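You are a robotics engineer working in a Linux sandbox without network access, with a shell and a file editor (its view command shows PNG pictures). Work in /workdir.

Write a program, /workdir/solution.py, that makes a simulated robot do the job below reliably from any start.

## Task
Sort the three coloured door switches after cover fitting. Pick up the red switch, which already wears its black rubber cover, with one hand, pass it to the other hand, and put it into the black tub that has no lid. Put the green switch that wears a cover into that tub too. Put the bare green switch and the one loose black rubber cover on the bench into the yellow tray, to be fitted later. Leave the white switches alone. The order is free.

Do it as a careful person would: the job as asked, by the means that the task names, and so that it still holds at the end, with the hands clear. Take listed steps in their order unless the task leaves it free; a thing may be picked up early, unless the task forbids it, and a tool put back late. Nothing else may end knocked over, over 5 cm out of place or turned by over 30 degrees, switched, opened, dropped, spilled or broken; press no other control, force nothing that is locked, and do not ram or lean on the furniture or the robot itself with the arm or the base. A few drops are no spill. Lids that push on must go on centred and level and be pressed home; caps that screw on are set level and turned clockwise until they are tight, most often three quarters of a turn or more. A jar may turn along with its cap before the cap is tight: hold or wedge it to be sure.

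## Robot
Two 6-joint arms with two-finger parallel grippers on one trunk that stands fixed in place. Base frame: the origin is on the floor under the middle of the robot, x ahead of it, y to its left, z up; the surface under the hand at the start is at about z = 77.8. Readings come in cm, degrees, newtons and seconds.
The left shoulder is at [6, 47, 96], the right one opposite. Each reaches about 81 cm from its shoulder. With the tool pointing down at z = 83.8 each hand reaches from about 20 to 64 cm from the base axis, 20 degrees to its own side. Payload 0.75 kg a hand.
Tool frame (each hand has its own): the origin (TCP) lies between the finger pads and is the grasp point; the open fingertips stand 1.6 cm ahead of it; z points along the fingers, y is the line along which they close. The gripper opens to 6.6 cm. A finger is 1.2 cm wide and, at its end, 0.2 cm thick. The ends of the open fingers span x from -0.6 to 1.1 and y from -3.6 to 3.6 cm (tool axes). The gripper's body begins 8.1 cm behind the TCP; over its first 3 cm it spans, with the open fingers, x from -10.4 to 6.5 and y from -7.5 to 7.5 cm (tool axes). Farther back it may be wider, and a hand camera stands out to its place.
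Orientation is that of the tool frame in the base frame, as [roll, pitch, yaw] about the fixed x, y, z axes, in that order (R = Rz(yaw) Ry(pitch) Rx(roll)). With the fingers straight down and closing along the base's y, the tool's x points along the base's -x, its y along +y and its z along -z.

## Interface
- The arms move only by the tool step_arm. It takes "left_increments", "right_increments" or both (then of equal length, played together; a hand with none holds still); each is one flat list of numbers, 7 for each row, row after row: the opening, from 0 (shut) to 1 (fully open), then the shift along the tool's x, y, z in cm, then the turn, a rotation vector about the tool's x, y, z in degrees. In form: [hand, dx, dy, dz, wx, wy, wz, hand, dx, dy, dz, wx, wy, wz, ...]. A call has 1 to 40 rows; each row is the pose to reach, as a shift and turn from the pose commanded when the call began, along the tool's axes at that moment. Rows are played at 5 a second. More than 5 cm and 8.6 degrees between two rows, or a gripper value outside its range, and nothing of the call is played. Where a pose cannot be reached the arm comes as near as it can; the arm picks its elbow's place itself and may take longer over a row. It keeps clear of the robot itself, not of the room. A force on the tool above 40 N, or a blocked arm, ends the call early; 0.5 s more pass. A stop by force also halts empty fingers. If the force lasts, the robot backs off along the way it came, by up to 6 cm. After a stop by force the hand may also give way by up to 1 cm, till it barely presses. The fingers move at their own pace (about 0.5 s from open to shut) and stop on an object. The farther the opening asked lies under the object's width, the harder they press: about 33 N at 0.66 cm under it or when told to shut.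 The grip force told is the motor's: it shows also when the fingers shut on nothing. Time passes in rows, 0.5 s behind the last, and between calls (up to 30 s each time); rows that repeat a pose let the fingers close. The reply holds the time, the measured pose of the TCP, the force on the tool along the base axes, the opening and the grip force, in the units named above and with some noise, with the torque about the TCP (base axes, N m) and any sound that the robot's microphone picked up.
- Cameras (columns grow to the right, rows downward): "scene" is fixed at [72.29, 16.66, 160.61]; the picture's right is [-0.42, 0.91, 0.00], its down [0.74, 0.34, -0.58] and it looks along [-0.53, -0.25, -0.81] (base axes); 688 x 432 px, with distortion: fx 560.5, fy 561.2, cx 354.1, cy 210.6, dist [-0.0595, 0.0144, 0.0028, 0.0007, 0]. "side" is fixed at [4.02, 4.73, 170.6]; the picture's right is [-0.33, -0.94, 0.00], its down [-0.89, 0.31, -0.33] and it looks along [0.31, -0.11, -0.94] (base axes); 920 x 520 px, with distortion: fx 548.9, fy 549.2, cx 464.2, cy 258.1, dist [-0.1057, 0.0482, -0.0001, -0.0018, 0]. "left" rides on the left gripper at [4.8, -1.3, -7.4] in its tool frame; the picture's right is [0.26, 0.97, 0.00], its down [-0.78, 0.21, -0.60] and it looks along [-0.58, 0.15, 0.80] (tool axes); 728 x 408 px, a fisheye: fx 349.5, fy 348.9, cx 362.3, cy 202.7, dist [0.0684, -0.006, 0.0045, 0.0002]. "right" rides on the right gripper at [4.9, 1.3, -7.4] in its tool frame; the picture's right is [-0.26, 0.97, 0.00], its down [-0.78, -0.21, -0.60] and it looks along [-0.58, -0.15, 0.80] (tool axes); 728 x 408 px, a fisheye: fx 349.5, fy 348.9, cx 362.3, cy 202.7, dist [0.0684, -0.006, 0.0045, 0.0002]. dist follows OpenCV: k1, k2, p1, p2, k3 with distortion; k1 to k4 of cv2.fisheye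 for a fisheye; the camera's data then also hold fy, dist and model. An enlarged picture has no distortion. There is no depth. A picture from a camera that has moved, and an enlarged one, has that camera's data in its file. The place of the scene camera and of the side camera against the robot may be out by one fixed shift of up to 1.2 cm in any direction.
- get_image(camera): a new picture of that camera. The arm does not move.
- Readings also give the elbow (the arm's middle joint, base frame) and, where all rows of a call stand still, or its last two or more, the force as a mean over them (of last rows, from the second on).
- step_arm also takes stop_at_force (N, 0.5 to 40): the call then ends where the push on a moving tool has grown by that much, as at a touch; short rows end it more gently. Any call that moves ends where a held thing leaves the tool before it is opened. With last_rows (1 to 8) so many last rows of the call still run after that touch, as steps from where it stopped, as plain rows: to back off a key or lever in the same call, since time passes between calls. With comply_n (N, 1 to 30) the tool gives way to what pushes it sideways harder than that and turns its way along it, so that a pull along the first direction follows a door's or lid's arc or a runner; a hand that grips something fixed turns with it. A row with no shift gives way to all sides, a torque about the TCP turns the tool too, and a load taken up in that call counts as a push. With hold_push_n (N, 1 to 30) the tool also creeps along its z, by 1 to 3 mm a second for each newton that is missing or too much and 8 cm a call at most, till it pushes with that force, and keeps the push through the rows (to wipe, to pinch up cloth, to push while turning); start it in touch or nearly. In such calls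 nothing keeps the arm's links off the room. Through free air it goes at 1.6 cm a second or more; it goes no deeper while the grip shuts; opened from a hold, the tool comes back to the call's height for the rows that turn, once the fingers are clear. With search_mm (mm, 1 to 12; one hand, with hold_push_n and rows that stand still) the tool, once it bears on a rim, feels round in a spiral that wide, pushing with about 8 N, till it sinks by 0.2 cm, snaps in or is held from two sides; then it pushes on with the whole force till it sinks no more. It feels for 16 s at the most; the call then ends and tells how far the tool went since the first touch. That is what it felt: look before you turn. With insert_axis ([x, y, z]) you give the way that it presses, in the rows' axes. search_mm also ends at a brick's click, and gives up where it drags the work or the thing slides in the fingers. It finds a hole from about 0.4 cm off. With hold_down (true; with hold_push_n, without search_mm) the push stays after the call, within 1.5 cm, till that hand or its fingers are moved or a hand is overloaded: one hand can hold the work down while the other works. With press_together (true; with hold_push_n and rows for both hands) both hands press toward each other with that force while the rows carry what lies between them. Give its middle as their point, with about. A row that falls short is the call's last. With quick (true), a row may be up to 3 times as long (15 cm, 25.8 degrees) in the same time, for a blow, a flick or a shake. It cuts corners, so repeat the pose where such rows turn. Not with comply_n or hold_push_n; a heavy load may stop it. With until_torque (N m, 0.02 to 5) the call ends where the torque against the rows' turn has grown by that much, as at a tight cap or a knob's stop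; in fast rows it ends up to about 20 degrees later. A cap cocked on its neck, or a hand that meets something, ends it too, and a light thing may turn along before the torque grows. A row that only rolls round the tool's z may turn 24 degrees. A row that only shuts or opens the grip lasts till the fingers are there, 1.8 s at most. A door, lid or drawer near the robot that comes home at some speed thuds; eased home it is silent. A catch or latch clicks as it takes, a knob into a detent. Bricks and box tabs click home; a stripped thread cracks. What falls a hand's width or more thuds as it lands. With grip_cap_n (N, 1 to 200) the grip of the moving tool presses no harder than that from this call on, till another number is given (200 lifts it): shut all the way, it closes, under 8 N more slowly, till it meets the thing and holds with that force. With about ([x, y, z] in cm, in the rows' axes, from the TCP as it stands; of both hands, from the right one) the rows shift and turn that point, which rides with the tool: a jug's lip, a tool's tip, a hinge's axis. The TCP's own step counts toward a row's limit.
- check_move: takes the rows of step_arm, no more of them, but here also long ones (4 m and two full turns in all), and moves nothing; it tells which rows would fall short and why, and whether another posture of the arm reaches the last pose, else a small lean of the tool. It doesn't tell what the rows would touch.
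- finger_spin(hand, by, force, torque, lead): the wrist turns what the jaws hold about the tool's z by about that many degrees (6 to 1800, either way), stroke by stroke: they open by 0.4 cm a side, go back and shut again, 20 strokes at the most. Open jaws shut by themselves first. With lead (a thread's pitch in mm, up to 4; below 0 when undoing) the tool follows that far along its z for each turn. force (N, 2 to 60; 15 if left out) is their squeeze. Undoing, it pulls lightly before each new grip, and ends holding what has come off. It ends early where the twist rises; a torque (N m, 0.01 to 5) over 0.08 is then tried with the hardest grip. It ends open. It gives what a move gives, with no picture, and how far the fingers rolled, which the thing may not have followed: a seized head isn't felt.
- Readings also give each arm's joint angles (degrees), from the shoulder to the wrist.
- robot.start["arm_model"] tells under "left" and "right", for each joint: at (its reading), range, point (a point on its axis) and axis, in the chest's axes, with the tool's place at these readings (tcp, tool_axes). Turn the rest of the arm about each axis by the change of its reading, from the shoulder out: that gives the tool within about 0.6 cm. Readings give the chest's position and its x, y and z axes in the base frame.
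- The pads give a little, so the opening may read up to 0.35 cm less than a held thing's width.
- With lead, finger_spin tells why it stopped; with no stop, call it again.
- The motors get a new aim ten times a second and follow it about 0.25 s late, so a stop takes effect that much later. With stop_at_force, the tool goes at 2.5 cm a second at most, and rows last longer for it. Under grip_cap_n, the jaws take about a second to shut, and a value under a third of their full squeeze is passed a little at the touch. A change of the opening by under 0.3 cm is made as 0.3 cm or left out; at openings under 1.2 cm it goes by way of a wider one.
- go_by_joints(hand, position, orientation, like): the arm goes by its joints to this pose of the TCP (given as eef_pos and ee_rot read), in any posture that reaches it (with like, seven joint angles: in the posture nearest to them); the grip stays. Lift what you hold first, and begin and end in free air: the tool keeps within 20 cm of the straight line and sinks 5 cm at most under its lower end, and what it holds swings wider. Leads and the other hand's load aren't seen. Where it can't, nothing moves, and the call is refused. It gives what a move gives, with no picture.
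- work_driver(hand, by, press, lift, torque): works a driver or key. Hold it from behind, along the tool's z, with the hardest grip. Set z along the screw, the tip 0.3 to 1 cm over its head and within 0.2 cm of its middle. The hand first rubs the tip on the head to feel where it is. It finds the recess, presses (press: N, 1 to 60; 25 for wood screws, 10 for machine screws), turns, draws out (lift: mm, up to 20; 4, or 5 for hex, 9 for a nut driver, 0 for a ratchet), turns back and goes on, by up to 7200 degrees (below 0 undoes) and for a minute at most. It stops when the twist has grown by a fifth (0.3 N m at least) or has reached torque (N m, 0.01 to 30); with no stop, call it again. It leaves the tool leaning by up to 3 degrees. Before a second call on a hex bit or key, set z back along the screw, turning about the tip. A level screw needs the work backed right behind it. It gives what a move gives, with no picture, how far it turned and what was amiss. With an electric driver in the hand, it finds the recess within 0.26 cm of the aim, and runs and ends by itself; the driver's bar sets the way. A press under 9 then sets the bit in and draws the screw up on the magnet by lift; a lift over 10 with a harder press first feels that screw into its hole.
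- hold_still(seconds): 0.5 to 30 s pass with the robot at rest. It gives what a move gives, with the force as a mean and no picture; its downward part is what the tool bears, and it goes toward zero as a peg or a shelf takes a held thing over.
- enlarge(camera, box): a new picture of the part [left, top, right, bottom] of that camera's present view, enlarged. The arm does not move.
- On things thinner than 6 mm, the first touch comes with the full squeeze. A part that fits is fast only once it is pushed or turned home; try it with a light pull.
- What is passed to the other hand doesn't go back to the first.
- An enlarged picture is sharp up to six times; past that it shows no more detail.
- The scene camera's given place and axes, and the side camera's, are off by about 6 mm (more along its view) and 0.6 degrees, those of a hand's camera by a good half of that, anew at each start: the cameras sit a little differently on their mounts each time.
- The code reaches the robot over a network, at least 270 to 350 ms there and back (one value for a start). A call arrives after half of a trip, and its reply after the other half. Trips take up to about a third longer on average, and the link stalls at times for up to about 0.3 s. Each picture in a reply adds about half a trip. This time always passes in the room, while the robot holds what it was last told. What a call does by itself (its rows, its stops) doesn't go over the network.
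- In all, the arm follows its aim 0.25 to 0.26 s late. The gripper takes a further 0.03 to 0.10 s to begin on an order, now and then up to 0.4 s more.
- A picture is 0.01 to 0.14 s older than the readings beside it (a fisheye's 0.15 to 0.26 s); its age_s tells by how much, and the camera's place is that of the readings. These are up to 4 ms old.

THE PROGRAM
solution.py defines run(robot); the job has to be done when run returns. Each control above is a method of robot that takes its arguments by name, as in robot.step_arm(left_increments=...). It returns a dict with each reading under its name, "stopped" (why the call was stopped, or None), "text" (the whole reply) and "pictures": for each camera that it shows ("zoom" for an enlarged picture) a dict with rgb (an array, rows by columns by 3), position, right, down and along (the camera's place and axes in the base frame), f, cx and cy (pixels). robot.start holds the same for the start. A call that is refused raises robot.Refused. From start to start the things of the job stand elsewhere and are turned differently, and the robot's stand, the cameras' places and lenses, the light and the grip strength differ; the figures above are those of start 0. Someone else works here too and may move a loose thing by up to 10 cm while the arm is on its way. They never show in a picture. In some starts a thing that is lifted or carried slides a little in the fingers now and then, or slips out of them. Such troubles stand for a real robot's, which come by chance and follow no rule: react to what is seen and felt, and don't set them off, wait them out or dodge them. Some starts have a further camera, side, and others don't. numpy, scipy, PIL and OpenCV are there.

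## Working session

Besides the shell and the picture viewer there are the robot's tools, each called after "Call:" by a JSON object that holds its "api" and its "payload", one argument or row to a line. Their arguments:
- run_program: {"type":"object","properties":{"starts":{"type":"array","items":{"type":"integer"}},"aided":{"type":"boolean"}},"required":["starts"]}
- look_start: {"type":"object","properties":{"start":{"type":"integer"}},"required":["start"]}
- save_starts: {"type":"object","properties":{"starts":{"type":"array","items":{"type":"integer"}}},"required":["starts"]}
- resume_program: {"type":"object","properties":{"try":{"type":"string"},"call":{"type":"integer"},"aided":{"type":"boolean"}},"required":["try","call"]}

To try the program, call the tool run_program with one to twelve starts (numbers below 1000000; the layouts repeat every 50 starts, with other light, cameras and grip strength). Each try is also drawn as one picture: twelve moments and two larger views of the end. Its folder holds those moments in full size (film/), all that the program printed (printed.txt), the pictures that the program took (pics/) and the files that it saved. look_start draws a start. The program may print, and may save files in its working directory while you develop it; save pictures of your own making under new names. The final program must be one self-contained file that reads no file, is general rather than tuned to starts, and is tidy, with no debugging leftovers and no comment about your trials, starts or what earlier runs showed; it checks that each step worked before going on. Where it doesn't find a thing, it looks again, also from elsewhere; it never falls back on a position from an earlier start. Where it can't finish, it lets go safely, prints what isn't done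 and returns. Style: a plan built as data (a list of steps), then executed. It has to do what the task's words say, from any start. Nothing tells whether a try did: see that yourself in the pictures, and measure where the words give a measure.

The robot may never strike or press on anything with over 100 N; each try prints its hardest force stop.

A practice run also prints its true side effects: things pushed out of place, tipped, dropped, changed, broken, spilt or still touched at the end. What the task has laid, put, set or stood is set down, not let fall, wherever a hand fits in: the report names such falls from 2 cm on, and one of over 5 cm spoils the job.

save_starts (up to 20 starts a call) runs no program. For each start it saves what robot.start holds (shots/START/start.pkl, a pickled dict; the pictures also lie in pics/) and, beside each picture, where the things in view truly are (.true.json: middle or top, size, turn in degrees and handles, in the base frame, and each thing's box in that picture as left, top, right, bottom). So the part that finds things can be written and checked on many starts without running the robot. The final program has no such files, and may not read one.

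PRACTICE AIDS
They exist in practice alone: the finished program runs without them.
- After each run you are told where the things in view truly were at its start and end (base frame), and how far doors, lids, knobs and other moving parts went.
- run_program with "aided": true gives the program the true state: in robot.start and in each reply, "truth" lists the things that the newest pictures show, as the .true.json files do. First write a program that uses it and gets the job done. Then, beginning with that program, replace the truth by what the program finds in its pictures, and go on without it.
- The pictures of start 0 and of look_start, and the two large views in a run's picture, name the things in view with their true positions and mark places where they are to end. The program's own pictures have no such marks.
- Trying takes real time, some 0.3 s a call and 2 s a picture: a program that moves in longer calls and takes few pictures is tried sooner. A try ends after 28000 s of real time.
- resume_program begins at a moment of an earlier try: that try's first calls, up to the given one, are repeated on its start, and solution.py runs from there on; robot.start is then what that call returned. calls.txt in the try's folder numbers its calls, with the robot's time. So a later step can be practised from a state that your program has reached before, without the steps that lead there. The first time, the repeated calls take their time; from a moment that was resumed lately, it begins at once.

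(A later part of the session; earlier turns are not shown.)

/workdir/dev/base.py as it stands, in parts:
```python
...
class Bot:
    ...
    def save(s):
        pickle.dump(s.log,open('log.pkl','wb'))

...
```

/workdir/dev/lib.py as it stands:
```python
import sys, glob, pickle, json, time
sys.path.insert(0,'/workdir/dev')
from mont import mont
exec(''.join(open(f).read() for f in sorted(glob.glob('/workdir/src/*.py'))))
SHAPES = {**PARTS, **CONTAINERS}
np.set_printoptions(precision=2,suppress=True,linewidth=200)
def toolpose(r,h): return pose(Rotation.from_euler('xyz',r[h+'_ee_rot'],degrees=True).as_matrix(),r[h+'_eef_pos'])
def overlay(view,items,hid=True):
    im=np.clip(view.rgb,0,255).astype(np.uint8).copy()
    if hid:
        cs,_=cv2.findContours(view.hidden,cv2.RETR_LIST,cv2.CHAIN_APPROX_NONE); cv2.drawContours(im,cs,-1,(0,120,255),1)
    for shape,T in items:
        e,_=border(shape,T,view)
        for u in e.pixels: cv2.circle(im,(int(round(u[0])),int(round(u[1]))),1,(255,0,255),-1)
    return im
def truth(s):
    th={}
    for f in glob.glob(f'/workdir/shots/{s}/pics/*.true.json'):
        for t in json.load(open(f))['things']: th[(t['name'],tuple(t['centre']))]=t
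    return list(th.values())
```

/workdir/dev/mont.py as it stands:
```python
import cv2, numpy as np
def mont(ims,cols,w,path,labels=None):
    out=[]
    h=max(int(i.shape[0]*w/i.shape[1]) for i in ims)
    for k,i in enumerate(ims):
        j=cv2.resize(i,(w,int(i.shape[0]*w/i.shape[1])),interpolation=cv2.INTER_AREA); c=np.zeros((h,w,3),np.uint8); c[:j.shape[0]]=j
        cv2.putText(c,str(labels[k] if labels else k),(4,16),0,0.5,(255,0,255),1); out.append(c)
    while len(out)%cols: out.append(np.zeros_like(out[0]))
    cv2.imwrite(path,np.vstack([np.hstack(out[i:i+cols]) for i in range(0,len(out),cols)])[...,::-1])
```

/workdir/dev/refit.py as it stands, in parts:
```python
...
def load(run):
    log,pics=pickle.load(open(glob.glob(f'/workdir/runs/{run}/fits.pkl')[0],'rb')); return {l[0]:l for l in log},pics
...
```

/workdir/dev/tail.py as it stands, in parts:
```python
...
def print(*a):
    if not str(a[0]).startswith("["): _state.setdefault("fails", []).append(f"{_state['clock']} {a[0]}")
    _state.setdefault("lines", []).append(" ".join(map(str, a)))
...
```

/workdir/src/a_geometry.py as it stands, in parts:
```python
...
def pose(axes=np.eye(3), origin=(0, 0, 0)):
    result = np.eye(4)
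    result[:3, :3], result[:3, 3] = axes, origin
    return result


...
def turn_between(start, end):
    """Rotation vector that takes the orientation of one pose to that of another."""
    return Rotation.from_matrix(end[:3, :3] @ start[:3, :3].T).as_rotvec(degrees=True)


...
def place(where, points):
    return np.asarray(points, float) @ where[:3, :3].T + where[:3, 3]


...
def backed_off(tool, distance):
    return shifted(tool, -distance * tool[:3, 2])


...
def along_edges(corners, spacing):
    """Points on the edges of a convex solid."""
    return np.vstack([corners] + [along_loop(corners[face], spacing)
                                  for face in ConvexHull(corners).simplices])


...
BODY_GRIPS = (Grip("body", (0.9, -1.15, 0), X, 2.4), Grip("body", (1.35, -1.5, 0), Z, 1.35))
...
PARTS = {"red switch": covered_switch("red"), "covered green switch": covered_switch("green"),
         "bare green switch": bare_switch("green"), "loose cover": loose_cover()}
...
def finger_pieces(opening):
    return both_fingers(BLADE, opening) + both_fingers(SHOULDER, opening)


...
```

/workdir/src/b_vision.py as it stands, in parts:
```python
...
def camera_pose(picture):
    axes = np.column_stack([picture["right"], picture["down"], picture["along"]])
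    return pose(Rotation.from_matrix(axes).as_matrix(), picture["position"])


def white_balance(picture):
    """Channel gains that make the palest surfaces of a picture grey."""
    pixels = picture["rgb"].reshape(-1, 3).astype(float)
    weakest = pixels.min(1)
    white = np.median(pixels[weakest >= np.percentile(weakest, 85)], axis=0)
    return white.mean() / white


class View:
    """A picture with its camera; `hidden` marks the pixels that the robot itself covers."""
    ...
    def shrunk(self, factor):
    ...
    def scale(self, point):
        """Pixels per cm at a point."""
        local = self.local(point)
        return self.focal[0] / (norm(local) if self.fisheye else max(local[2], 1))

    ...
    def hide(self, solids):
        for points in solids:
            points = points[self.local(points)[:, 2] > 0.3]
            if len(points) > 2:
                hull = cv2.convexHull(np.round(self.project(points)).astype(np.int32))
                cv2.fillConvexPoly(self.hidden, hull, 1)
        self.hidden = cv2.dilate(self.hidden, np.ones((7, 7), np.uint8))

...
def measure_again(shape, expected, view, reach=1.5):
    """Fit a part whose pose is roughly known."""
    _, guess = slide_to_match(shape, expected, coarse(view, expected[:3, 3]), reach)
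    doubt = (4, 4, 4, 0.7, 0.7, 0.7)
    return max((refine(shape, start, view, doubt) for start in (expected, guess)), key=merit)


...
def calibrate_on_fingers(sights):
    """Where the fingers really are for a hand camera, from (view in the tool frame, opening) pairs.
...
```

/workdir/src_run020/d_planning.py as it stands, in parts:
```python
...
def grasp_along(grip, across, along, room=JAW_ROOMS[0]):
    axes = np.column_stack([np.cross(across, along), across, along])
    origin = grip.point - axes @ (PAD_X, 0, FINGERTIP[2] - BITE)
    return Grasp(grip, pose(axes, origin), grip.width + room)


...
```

View /workdir/view/a.png

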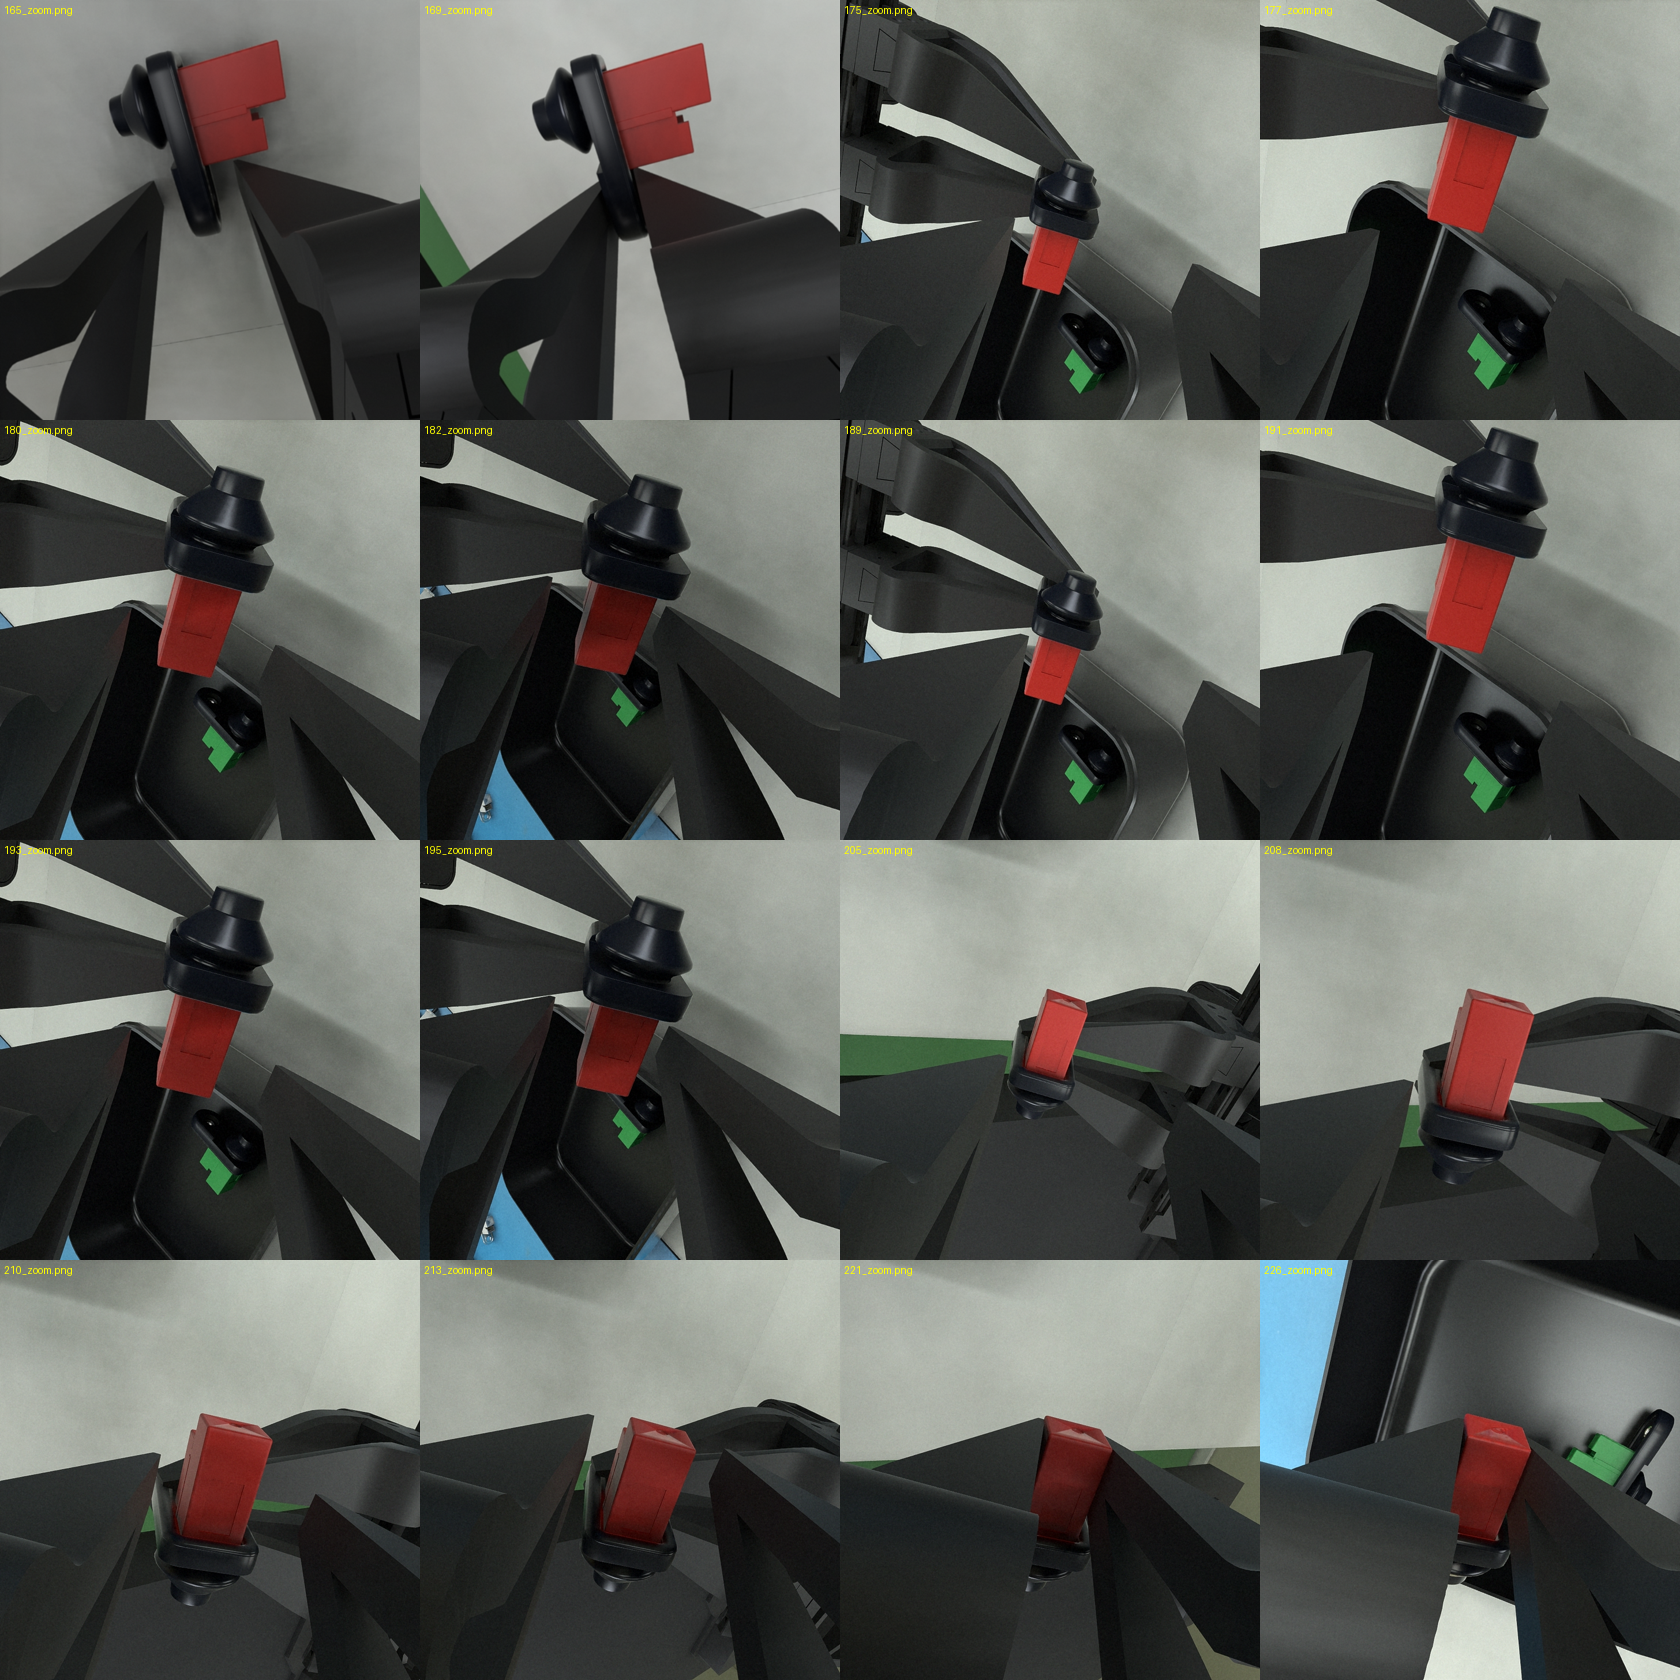

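```bash
cd /workdir; ls runs/023_start72248/pics | grep "left.png" | head -3; cat > dev/t25.py <<'EOF'
import sys; sys.path.insert(0,'/workdir/dev')
from lib import *
from PIL import Image
D='runs/023_start72248/pics/'
def pic(n):
    j=json.load(open(D+n+'.json')); j['rgb']=np.asarray(Image.open(D+n+'.png').convert('RGB')); return j
st=pickle.load(open('shots/0/start.pkl','rb'))
told=inv(toolpose(st,'left'))@camera_pose(st['pictures']['left'])
g=white_balance(pic('000_left'))
second=sorted(glob.glob(D+'*_left.png'))[1].split('/')[-1][:-4]
best=None
for w in (2.45,2.5,2.55,2.6,2.65):
    sights=[(View(pic('000_left'),g),6.59),(View(pic(second),g),w)]
    for v,_ in sights: v.pose=told
    f,sup=calibrate_on_fingers(sights)
    if best is None or sup>best[0]: best=(sup,f,w)
mount=inv(best[1])@told; print('calib',best[0],best[2],mount[:3,3]-told[:3,3])
def dev(n,w=3.25):
    p=pic(n); T=camera_pose(p)@inv(told); v=View(p,g); v.pose=T@mount
    v.hide([place(T,along_edges(x,.5)) for x in finger_pieces(w)]); return v,T
sh=PARTS['red switch']; ims=[]
grasp=grasp_along(BODY_GRIPS[1],Z,-X)
for seq in (('175','177','180','182'),('189','191','193','195')):
    v,T=dev(seq[2]+'_zoom')
    cands=[backed_off(T,-2.5)@inv(grasp_along(BODY_GRIPS[1],s*Z,-X).pose) for s in (1,-1)]
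    k=int(np.argmax([measure_again(sh,c,v.shrunk(min(1,70/v.scale(c[:3,3])))).score for c in cands]))
    w=cands[k]; grasp=grasp_along(BODY_GRIPS[1],(1,-1)[k]*Z,-X)
    for n in seq:
        v,T=dev(n+'_zoom'); v=v.shrunk(min(1,70/v.scale(w[:3,3]))); fit=measure_again(sh,w,v,4 if n==seq[0] else 1.5)
        rel=inv(T)@fit.pose@grasp.pose
        print(n,'%.2f %.2f'%(fit.score,fit.seen),place(fit.pose,sh.centre),'turned',turn_between(w,fit.pose),'| aim in tool frame',rel[:3,3],turn_between(np.eye(4),rel)); w=fit.pose; ims.append(overlay(v,[(sh,w)]))
out=Image.new('RGB',(4*450,900))
for i,im in enumerate(ims): out.paste(Image.fromarray(im).resize((450,450)),(450*(i%4),450*(i//4)))
out.save('view/a.png')
EOF
python3 dev/t25.py
```

```text
000_left.png
004_left.png
016_left.png
calib 0.85625 2.5 [-0.37 -0.57  0.11]
175 0.84 0.83 [29.98  0.09 90.42] turned [ 0.61 -0.2   0.67] | aim in tool frame [-4.25  0.08  9.99] [-0.45 -1.54  3.14]
177 0.84 0.88 [29.93  0.31 90.25] turned [-0.69  0.49 -0.44] | aim in tool frame [0.3  0.24 5.93] [0.37 0.85 0.77]
180 0.85 0.85 [29.93  0.38 90.25] turned [-0.13 -0.49  0.03] | aim in tool frame [-0.11  0.04  2.41] [ 0.19 -0.33 -0.02]
182 0.83 0.78 [29.94  0.55 90.11] turned [5.78 0.97 1.23] | aim in tool frame [0.   0.11 0.05] [-5.63 -0.41 -1.48]
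189 0.85 0.84 [30.01  0.15 90.23] turned [ 0.49 -0.29  0.51] | aim in tool frame [-4.1  -0.37  9.98] [ 0.32 -1.2   4.2 ]
191 0.83 0.85 [29.94  0.34 90.05] turned [-0.5   0.52 -0.49] | aim in tool frame [0.32 0.37 6.08] [0.35 1.01 0.31]
193 0.88 0.86 [29.93  0.39 90.08] turned [-0.07 -0.5   0.15] | aim in tool frame [-0.11  0.02  2.39] [ 0.07 -0.3   0.1 ]
195 0.85 0.80 [29.97  0.55 89.91] turned [6.05 0.69 1.44] | aim in tool frame [-0.05  0.1   0.03] [-6.   -0.5  -1.54]
```

View /workdir/view/a.png

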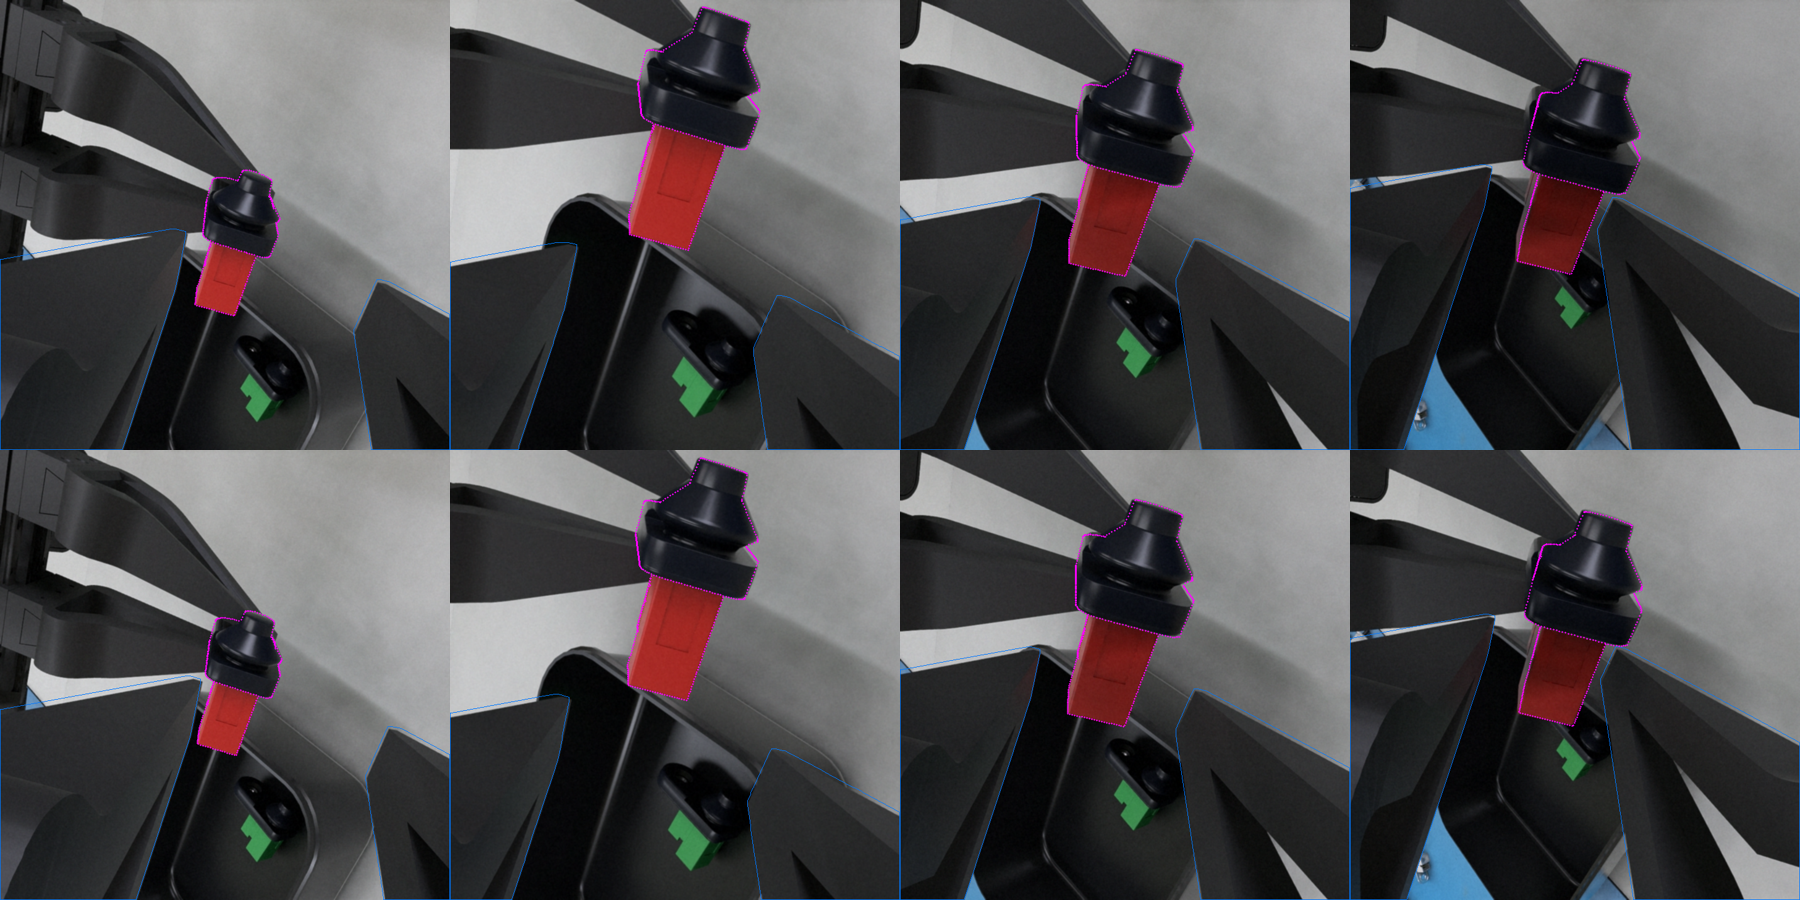

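```bash
cd /workdir && md5sum solution.py dev/final_candidate.py && ls && ls -t tries 2>/dev/null | head -20; grep -n "def close_in" -A70 src/e_job.py
```

```text
8f5000d785e3a2b67cc1af9b6a5a0a52  solution.py
8f5000d785e3a2b67cc1af9b6a5a0a52  dev/final_candidate.py
dev
pics
runs
shots
solution.py
src
src_before_partial
src_before_tidy
src_run020
start0
view
178:    def close_in(self, arm, part, where, grasp):
179-        """Bring the open fingers round a part, measuring it anew as they come nearer."""
180-        for standoff in (6, 2.5):
181-            arm.move(backed_off(where @ grasp.pose, standoff), pace=1.2, tolerance=0.3, passes=2)
182-            where, score, _ = self.measure(arm, part, where)
183-            if score < GOOD_FIT:
184-                raise Failed(f"the {part} is no longer where it was seen")
185-        touching = arm.ease_to(where @ grasp.pose)
186-        fit = self.measure(arm, part, where)
187-        if fit.score > GOOD_FIT and fit.seen > 0.3:
188-            where = fit.pose
189-        if arm.miss(where @ grasp.pose) > 0.9:
190-            raise Failed(f"the {arm.hand} fingers are not round the {part}")
191-        if arm.miss(where @ grasp.pose) > 0.3 and not touching:
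192-            arm.ease_to(where @ grasp.pose)
193-        return where
194-
195-    @staticmethod
196-    def grip(arm, part, where, grasp):
197-        inside, wanted = inv(arm.tool) @ where, grasp.grip.width
198-        arm.set_opening(0)
199-        width = arm.width
200-        if abs(width + 0.1 - wanted) > 0.3 + 0.1 * wanted:
201-            arm.set_opening(grasp.opening)
202-            raise Failed(f"the fingers shut to {width} cm on a part {wanted} cm wide")
203-        arm.load = Load(part, shifted(inside, -Y * place(inside, grasp.grip.point)[1]), wanted)
204-
205-    def check_grip(self, arm):
206-        """See how the load sits in the fingers now."""
207-        fit = self.measure(arm, arm.load.part, arm.tool @ arm.load.pose)
208-        if fit.score > GOOD_FIT and fit.seen > 0.3:
209-            arm.load = arm.load._replace(pose=inv(arm.tool) @ fit.pose)
210-
211-    @staticmethod
212-    def set_down(arm, target):
213-        """Lower the load till it meets the surface and let go; give the pose it was left in."""
214-        arm.move(shifted(target, 1.8 * Z), pace=1.2, tolerance=0.5)
215-        for height in (0.6, 0, -0.6, -1.2):
216-            if arm.ease_to(shifted(target, height * Z)):
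217-                break
218-        if arm.tool[2, 3] - target[2, 3] > 2:
219-            raise Failed(f"the {arm.hand} hand met something above the floor")
220-        where = arm.tool @ arm.load.pose
221-        arm.ease_to(shifted(arm.tool, 0.3 * Z))  # so that the opening fingers drag nothing along
222-        arm.release()
223-        return where
224-
225-    def put_back(self, arm):
226-        """Lay a load that cannot be delivered where a part has lain."""
227-        if arm.load:
228-            spots = [(part != arm.load.part, spot) for part, spot in self.origins.items()]
229-            target, _ = plan_set_down(arm, spots, self.obstacles(), np.empty((0, 3)))
230-            if target is None:
231-                raise Failed(f"there is no place to lay the {arm.load.part}")
232-            arm.travel(arm.raised(target))
233-            self.set_down(arm, target)
234-            arm.rise()
235-
236-    # ------------------------------------------------------------ the steps
237-
238-    def prepare(self, _):
239-        for arm in self.arms:
240-            arm.park()
241-            arm.set_opening(2.5)
242-            if self.eyes[arm].calibrate() < 0.5:
243-                raise Failed(f"the {arm.hand} camera does not show its fingers clearly")
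244-
245-    def clear_hands(self, _=None):
246-        for arm in self.arms:
247-            arm.park()
248-
```

```bash
cd /workdir && cat src/e_job.py
```

```text
# ---------------------------------------------------------------- the job

Step = namedtuple("Step", "action part container", defaults=(None, None))
Sighting = namedtuple("Sighting", "pose camera")

TRIES = 7  # failures allowed for each part
PLAIN_GRIPS = {"body": 0, "middle": 0, "tab": 1.5, "socket": 1.5, "ends": 3.5}  # name: cost
PASSING_GRIPS = {"tab": 0}  # leaves the body free for the other hand
LOOKOUTS = np.array([(x, y, BENCH_Z + 1) for x in (32, 43, 54) for y in (3, -20, 26, -40, 44)])


def build_plan():
    """Sort each part, then look once more that none has been disturbed by a later one."""
    routes = [("bare green switch", "tray", ("pick", "put", "inspect")),
              ("loose cover", "tray", ("pick", "put", "inspect")),
              ("covered green switch", "tub", ("pick", "put", "inspect")),
              ("red switch", "tub", ("pick", "hand_over", "put", "inspect"))]
    sorting = [Step(action, part, container)
               for part, container, actions in routes for action in actions]
    review = [Step("inspect", part, container) for part, container, _ in routes[:-1]]
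    return [Step("prepare")] + sorting + review + [Step("clear_hands")]


class Job:
    """Carries out a plan. A step raises Failed if it did not work, and its part is begun again."""

    def __init__(self, robot, plan):
        self.plan, self.setbacks = plan, (Failed, robot.Refused)
        left, right = self.arms = Arm(robot, "left"), Arm(robot, "right")
        self.other = {left: right, right: left}
        self.eyes = {arm: HandCamera(robot, arm, self.other[arm]) for arm in self.arms}
        self.fixed = [Camera(robot, name, self.arms) for name in ("scene", "side")
                      if name in robot.start["pictures"]]
        self.containers = {}  # name: Sighting
        self.origins = {}  # part: the bench point it was first taken from
        self.stowed = {}  # part: (container, pose in that container)
        self.takers = {}  # part: the arm it has been passed to
        self.offsets = defaultdict(list)  # camera: where parts were gripped minus where it saw them
        self.false_leads = defaultdict(list)  # (part, camera): places a closer look ruled out
        self.failed_grasps = defaultdict(list)  # part: grasps that did not hold it

    def execute(self):
        """Work through the plan; give the steps that could not be done."""
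        queue, failures, undone = list(self.plan), Counter(), []
        while queue:
            step = queue.pop(0)
            try:
                getattr(self, step.action)(step)
            except self.setbacks as setback:
                print(f"{step.action} {step.part or ''}: {setback}")
                failures[step.part] += 1
                self.on_each_arm(Arm.withdraw)
                if failures[step.part] < TRIES:
                    before = self.plan[:self.plan.index(step)]
                    queue = [s for s in before if s.part and s.part == step.part] + [step] + queue
                else:
                    undone.append(step)
                    queue = [s for s in queue if s.part != step.part or s.part is None]
                    self.on_each_arm(self.put_back)
        return undone

    def on_each_arm(self, action):
        for arm in self.arms:
            try:
                action(arm)
            except self.setbacks as setback:
                print(f"{action.__name__}: {setback}")

    # ------------------------------------------------------------ finding things

    def holder(self, part):
        return next((arm for arm in self.arms if arm.load and arm.load.part == part), None)

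    def vantages(self, points=LOOKOUTS, distances=(22,)):
        """Cameras to look through: the fixed ones, then a free hand's over each of the points."""
        yield from self.fixed
        for distance, point in itertools.product(distances, points):
            for arm in sorted(self.arms, key=lambda arm: norm(arm.chain.shoulder - point)):
                lookout = plan_look(arm, point, distance) if arm.load is None else None
                if lookout is not None:
                    self.other[arm].park()
                    arm.set_opening(FULL_OPENING)
                    arm.travel(lookout)
                    yield self.eyes[arm]
                    break

    @staticmethod
    def identify(part, camera, spots):
        """Pose of a part that an enlarged view shows at one of the spots, or None."""
        poses = (recognise(part, spot, camera.close_view(spot)) for spot in spots[:3])
        return next((where for where in poses if where is not None), None)

    def find_part(self, part):
        for camera in self.vantages():
            ruled_out = self.false_leads[part, camera]
            spots = [spot for spot in spots_of(PARTS[part].colour, camera.view())
                     if all(norm(spot - lead) > SAME_SPOT for lead in ruled_out)]
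            where = self.identify(part, camera, spots)
            if where is not None:
                return Sighting(where, camera)
        self.false_leads.clear()
        raise Failed(f"no camera shows the {part}")

    def find_inside(self, part, name, near):
        """Rough pose of a part in a container's frame, or None; a hand looks in near the point."""
        shape, container, last = PARTS[part], CONTAINERS[name], self.containers[name].pose
        for camera in self.vantages([place(last, near)], (16, 24)):
            view = camera.view()
            fit = refine(container, last, view, (2, 2, 5, 2, 2, 0.4), reach=2.0)
            where = fit.pose if fit.score > GOOD_FIT else last
            spots = [spot for spot in spots_of(shape.colour, view)
                     if container.depth_inside(where, spot) > 0.7]
            if shape.colour == "black" and self.identify(part, camera, spots) is None:
                continue  # a dark patch may be a shadow
            if spots:
                return inv(where) @ shape.lying(shape.downs[0], 0, spots[0])
        return None

    def update_container(self, name, camera, view):
        """Confirm a container's place in a view or measure it anew; tell whether it was seen.

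        A short stretch of outline fits in several ways, so it counts only near the last place.
        """
        shape, last = CONTAINERS[name], self.containers.get(name)
        if last and last.camera is camera and camera in self.fixed:
            fit = rate(shape, last.pose, view)
            if fit.score > 0.6 and fit.seen > 0.3:
                return True
        fit = measure_container(shape, view)
        end_for_end = last and last.pose[:3, 0] @ fit.pose[:3, 0] < 0
        where = fit.pose @ pose(turn(Z * 180)) if end_for_end else fit.pose
        as_before = (last and camera in self.fixed and norm(turn_between(last.pose, where)) < 10
                     and norm(where[:3, 3] - last.pose[:3, 3]) < SAME_SPOT)
        if (fit.score > GOOD_FIT and fit.seen > 0.55
                or as_before and fit.score > 0.7 and fit.seen > 0.35):
            self.containers[name] = Sighting(where, camera)
            return True
        return False

    def find_containers(self, names, cameras):
        for camera in cameras:
            view = camera.view()
            names = [name for name in names if not self.update_container(name, camera, view)]
            if not names:
                return True
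        return False

    def container_pose(self, name, view=None):
        """A container's pose as the arms' readings have it, refined by a view from a hand."""
        where, camera = self.containers[name]
        where = shifted(where, np.median(self.offsets[camera] or [np.zeros(3)], axis=0))
        if view is not None:
            fit = refine(CONTAINERS[name], where, view, (2, 2, 3, 1.2, 1.2, 0.4), reach=1.6)
            if fit.score > GOOD_FIT and fit.seen > 0.05:
                return fit.pose
        return where

    def contents(self, name, where):
        """Surface points of the parts that have been laid in a container."""
        return np.vstack([np.empty((0, 3))] + [
            place(where @ inside, PARTS[part].surface)
            for part, (container, inside) in self.stowed.items() if container == name])

    def obstacles(self, view=None):
        places = {name: self.container_pose(name, view) for name in CONTAINERS}
        walls = [place(where, CONTAINERS[name].surface) for name, where in places.items()]
        laid = [self.contents(name, where) for name, where in places.items()]
        return np.vstack([PLATFORM] + walls + laid)

    def measure(self, arm, part, expected):
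        view = self.eyes[arm].close_view(place(expected, PARTS[part].centre))
        return measure_again(PARTS[part], expected, view)

    # ------------------------------------------------------------ gripping and letting go

    def close_in(self, arm, part, where, grasp):
        """Bring the open fingers round a part, measuring it anew as they come nearer."""
        for standoff in (6, 2.5):
            arm.move(backed_off(where @ grasp.pose, standoff), pace=1.2, tolerance=0.3, passes=2)
            where, score, _ = self.measure(arm, part, where)
            if score < GOOD_FIT:
                raise Failed(f"the {part} is no longer where it was seen")
        touching = arm.ease_to(where @ grasp.pose)
        fit = self.measure(arm, part, where)
        if fit.score > GOOD_FIT and fit.seen > 0.3:
            where = fit.pose
        if arm.miss(where @ grasp.pose) > 0.9:
            raise Failed(f"the {arm.hand} fingers are not round the {part}")
        if arm.miss(where @ grasp.pose) > 0.3 and not touching:
            arm.ease_to(where @ grasp.pose)
        return where

    @staticmethod
    def grip(arm, part, where, grasp):
        inside, wanted = inv(arm.tool) @ where, grasp.grip.width
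        arm.set_opening(0)
        width = arm.width
        if abs(width + 0.1 - wanted) > 0.3 + 0.1 * wanted:
            arm.set_opening(grasp.opening)
            raise Failed(f"the fingers shut to {width} cm on a part {wanted} cm wide")
        arm.load = Load(part, shifted(inside, -Y * place(inside, grasp.grip.point)[1]), wanted)

    def check_grip(self, arm):
        """See how the load sits in the fingers now."""
        fit = self.measure(arm, arm.load.part, arm.tool @ arm.load.pose)
        if fit.score > GOOD_FIT and fit.seen > 0.3:
            arm.load = arm.load._replace(pose=inv(arm.tool) @ fit.pose)

    @staticmethod
    def set_down(arm, target):
        """Lower the load till it meets the surface and let go; give the pose it was left in."""
        arm.move(shifted(target, 1.8 * Z), pace=1.2, tolerance=0.5)
        for height in (0.6, 0, -0.6, -1.2):
            if arm.ease_to(shifted(target, height * Z)):
                break
        if arm.tool[2, 3] - target[2, 3] > 2:
            raise Failed(f"the {arm.hand} hand met something above the floor")
        where = arm.tool @ arm.load.pose
        arm.ease_to(shifted(arm.tool, 0.3 * Z))  # so that the opening fingers drag nothing along
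        arm.release()
        return where

    def put_back(self, arm):
        """Lay a load that cannot be delivered where a part has lain."""
        if arm.load:
            spots = [(part != arm.load.part, spot) for part, spot in self.origins.items()]
            target, _ = plan_set_down(arm, spots, self.obstacles(), np.empty((0, 3)))
            if target is None:
                raise Failed(f"there is no place to lay the {arm.load.part}")
            arm.travel(arm.raised(target))
            self.set_down(arm, target)
            arm.rise()

    # ------------------------------------------------------------ the steps

    def prepare(self, _):
        for arm in self.arms:
            arm.park()
            arm.set_opening(2.5)
            if self.eyes[arm].calibrate() < 0.5:
                raise Failed(f"the {arm.hand} camera does not show its fingers clearly")

    def clear_hands(self, _=None):
        for arm in self.arms:
            arm.park()

    def choose_picker(self, step, where, grips):
        """The arm that grasps the part best and can go on with it, and its grasp."""
        options = []
        for arm in [self.takers[step.part]] if step.part in self.takers else self.arms:
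            grasp, cost = plan_grasp(arm, PARTS[step.part], where, grips, self.obstacles(),
                                     self.failed_grasps[step.part])
            carrier = self.other[arm] if grips is PASSING_GRIPS else arm
            distance = norm(self.containers[step.container].pose[:3, 3] - carrier.chain.shoulder)
            options.append((cost + max(distance - 60, 0), (arm, grasp)))
        choice, _ = cheapest(options, lambda _: [])
        if choice is None:
            raise Failed(f"no hand that may take the {step.part} reaches it")
        return choice

    def pick(self, step):
        part, shape = step.part, PARTS[step.part]
        if self.holder(part) or part in self.stowed:
            return
        self.clear_hands()
        if not self.find_containers(CONTAINERS, self.vantages()):
            raise Failed("no camera shows both the tub and the tray")
        to_pass = step._replace(action="hand_over") in self.plan and part not in self.takers
        if part in self.origins and not to_pass:
            inside = self.find_inside(part, step.container, Z)
            if inside is not None:
                print(f"the {part} has come to lie in the {step.container} and is left there")
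                self.stowed[part] = step.container, inside
                return
        seen, camera = self.find_part(part)
        grips = PASSING_GRIPS if to_pass else PLAIN_GRIPS
        arm, grasp = self.choose_picker(step, seen, grips)

        self.other[arm].park()
        arm.set_opening(FULL_OPENING)
        middle = place(seen, shape.centre)
        arm.travel(arm.raised(looking_at(middle, (seen @ grasp.pose)[:3, :3])))
        view = self.eyes[arm].view()
        spots = sorted(spots_of(shape.colour, view), key=lambda spot: norm(spot - middle))
        spots = [spot for spot in spots[:2] if norm(spot - middle) < 6] + [middle]
        where = self.identify(part, self.eyes[arm], spots)
        if where is None:
            self.false_leads[part, camera].append(middle)
            raise Failed(f"the {arm.hand} camera does not show the {part} where it was seen")

        grasp, _ = plan_grasp(arm, shape, where, grips, self.obstacles(view),
                              self.failed_grasps[part])
        if grasp is None:
            raise Failed(f"there is no room for the fingers round the {part}")
        arm.set_opening(grasp.opening)
        arm.travel(arm.raised(backed_off(where @ grasp.pose, 7)))
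        self.failed_grasps[part].append(grasp)
        where = self.close_in(arm, part, where, grasp)
        self.grip(arm, part, where, grasp)
        self.failed_grasps[part].pop()

        offset = place(where, shape.centre) - middle
        if camera in self.fixed and norm(offset) < 3.5 and norm(turn_between(seen, where)) < 15:
            self.offsets[camera].append(offset)
        self.origins.setdefault(part, np.r_[place(where, shape.centre)[:2], BENCH_Z])
        arm.rise()
        self.check_grip(arm)

    def meeting_spots(self):
        """(cost, point) pairs over free bench, where a dropped part would be found again."""
        nearest_x = min(origin[0] for origin in self.origins.values())
        spots = []
        for x, y in itertools.product(nearest_x + np.array([0, 3, 6, 10]), range(-15, 22, 3)):
            spot = np.array([x, y, BENCH_Z])
            room = min(-CONTAINERS[name].depth_inside(self.container_pose(name), spot)
                       for name in CONTAINERS)
            far = max(norm(spot - arm.chain.shoulder) for arm in self.arms)
            spots.append((3 * ramp(room, 8, 0) ** 2 + far / 20, spot))
        return sorted(spots, key=lambda pair: pair[0])[:15]

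    def hand_over(self, step):
        part, giver = step.part, self.holder(step.part)
        if part in self.takers:
            return
        taker = self.other[giver]
        meeting, _ = plan_meeting(giver, taker, self.meeting_spots(), self.obstacles(),
                                  self.failed_grasps[part])
        if meeting is None:
            raise Failed(f"the hands cannot meet at the {part}")
        where, grasp = meeting
        taker.park()
        giver.travel(where @ inv(giver.load.pose))
        where = giver.tool @ giver.load.pose
        taker.set_opening(grasp.opening)
        taker.travel(looking_at(where[:3, 3], (where @ grasp.pose)[:3, :3]))
        view = self.eyes[taker].close_view(where[:3, 3], radius=7)
        fit = measure_again(PARTS[part], where, view, reach=4)
        if fit.score < GOOD_FIT:
            raise Failed(f"the {taker.hand} camera does not show the {part} in the other hand")
        try:
            self.grip(taker, part, self.close_in(taker, part, fit.pose, grasp), grasp)
        except Failed:
            self.failed_grasps[part].append(grasp)
            taker.move(backed_off(taker.tool, 8), pace=1.2)
            raise
        self.takers[part] = taker
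        giver.release()
        giver.move(backed_off(giver.tool, 7), pace=1.0)
        giver.park()
        self.check_grip(taker)

    def hover(self, arm, name):
        """Carry the load over a container; give its pose and the tool's for laying the load."""
        container, (wrong,) = CONTAINERS[name], set(CONTAINERS) - {name}
        where = self.container_pose(name)
        for _ in range(4):
            contents = self.contents(name, where)
            target, _ = plan_set_down(arm, spots_inside(container, where, not len(contents)),
                                      place(where, container.surface), contents)
            if target is None:
                raise Failed(f"the {arm.hand} hand cannot reach into the {name}")
            above, planned, held = arm.raised(target), where, arm.load.pose
            arm.travel(above, plan_bend(arm.tool[:3, 3], above[:3, 3], CONTAINERS[wrong],
                                        self.container_pose(wrong)))
            self.check_grip(arm)
            if not self.find_containers([name], self.fixed):
                arm.park()
                self.find_containers([name], self.vantages())
                arm.travel(above)
            where = self.container_pose(name, self.eyes[arm].view())
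            shift = where[:3, 3] - planned[:3, 3]
            slide = np.abs(place(held, PARTS[arm.load.part].corners)
                           - place(arm.load.pose, PARTS[arm.load.part].corners)).max()
            if norm(shift) < 2.5 and abs(where[:3, 0] @ planned[:3, 0]) > 0.99 and slide < 0.6:
                return where, shifted(target, shift)
        raise Failed(f"the {name} is not seen twice in the same place")

    def put(self, step):
        if step.part in self.stowed:
            return
        arm = self.holder(step.part)
        self.other[arm].park()
        where, target = self.hover(arm, step.container)
        arm.move(arm.raised(target), tolerance=0.6)
        self.stowed[step.part] = step.container, inv(where) @ self.set_down(arm, target)

    def inspect(self, step):
        """Make sure that the part lies in its container."""
        part, name = step.part, step.container
        self.clear_hands()
        self.find_containers([name], self.fixed)
        if self.find_inside(part, name, place(self.stowed[part][1], PARTS[part].centre)) is None:
            del self.stowed[part]
            raise Failed(f"the {part} is not seen in the {name}")


def run(robot):
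    undone = Job(robot, build_plan()).execute()
    for step in undone:
        print(f"NOT DONE: {step.action} {step.part or ''}")
    if not undone:
        print("All four parts are sorted.")
```

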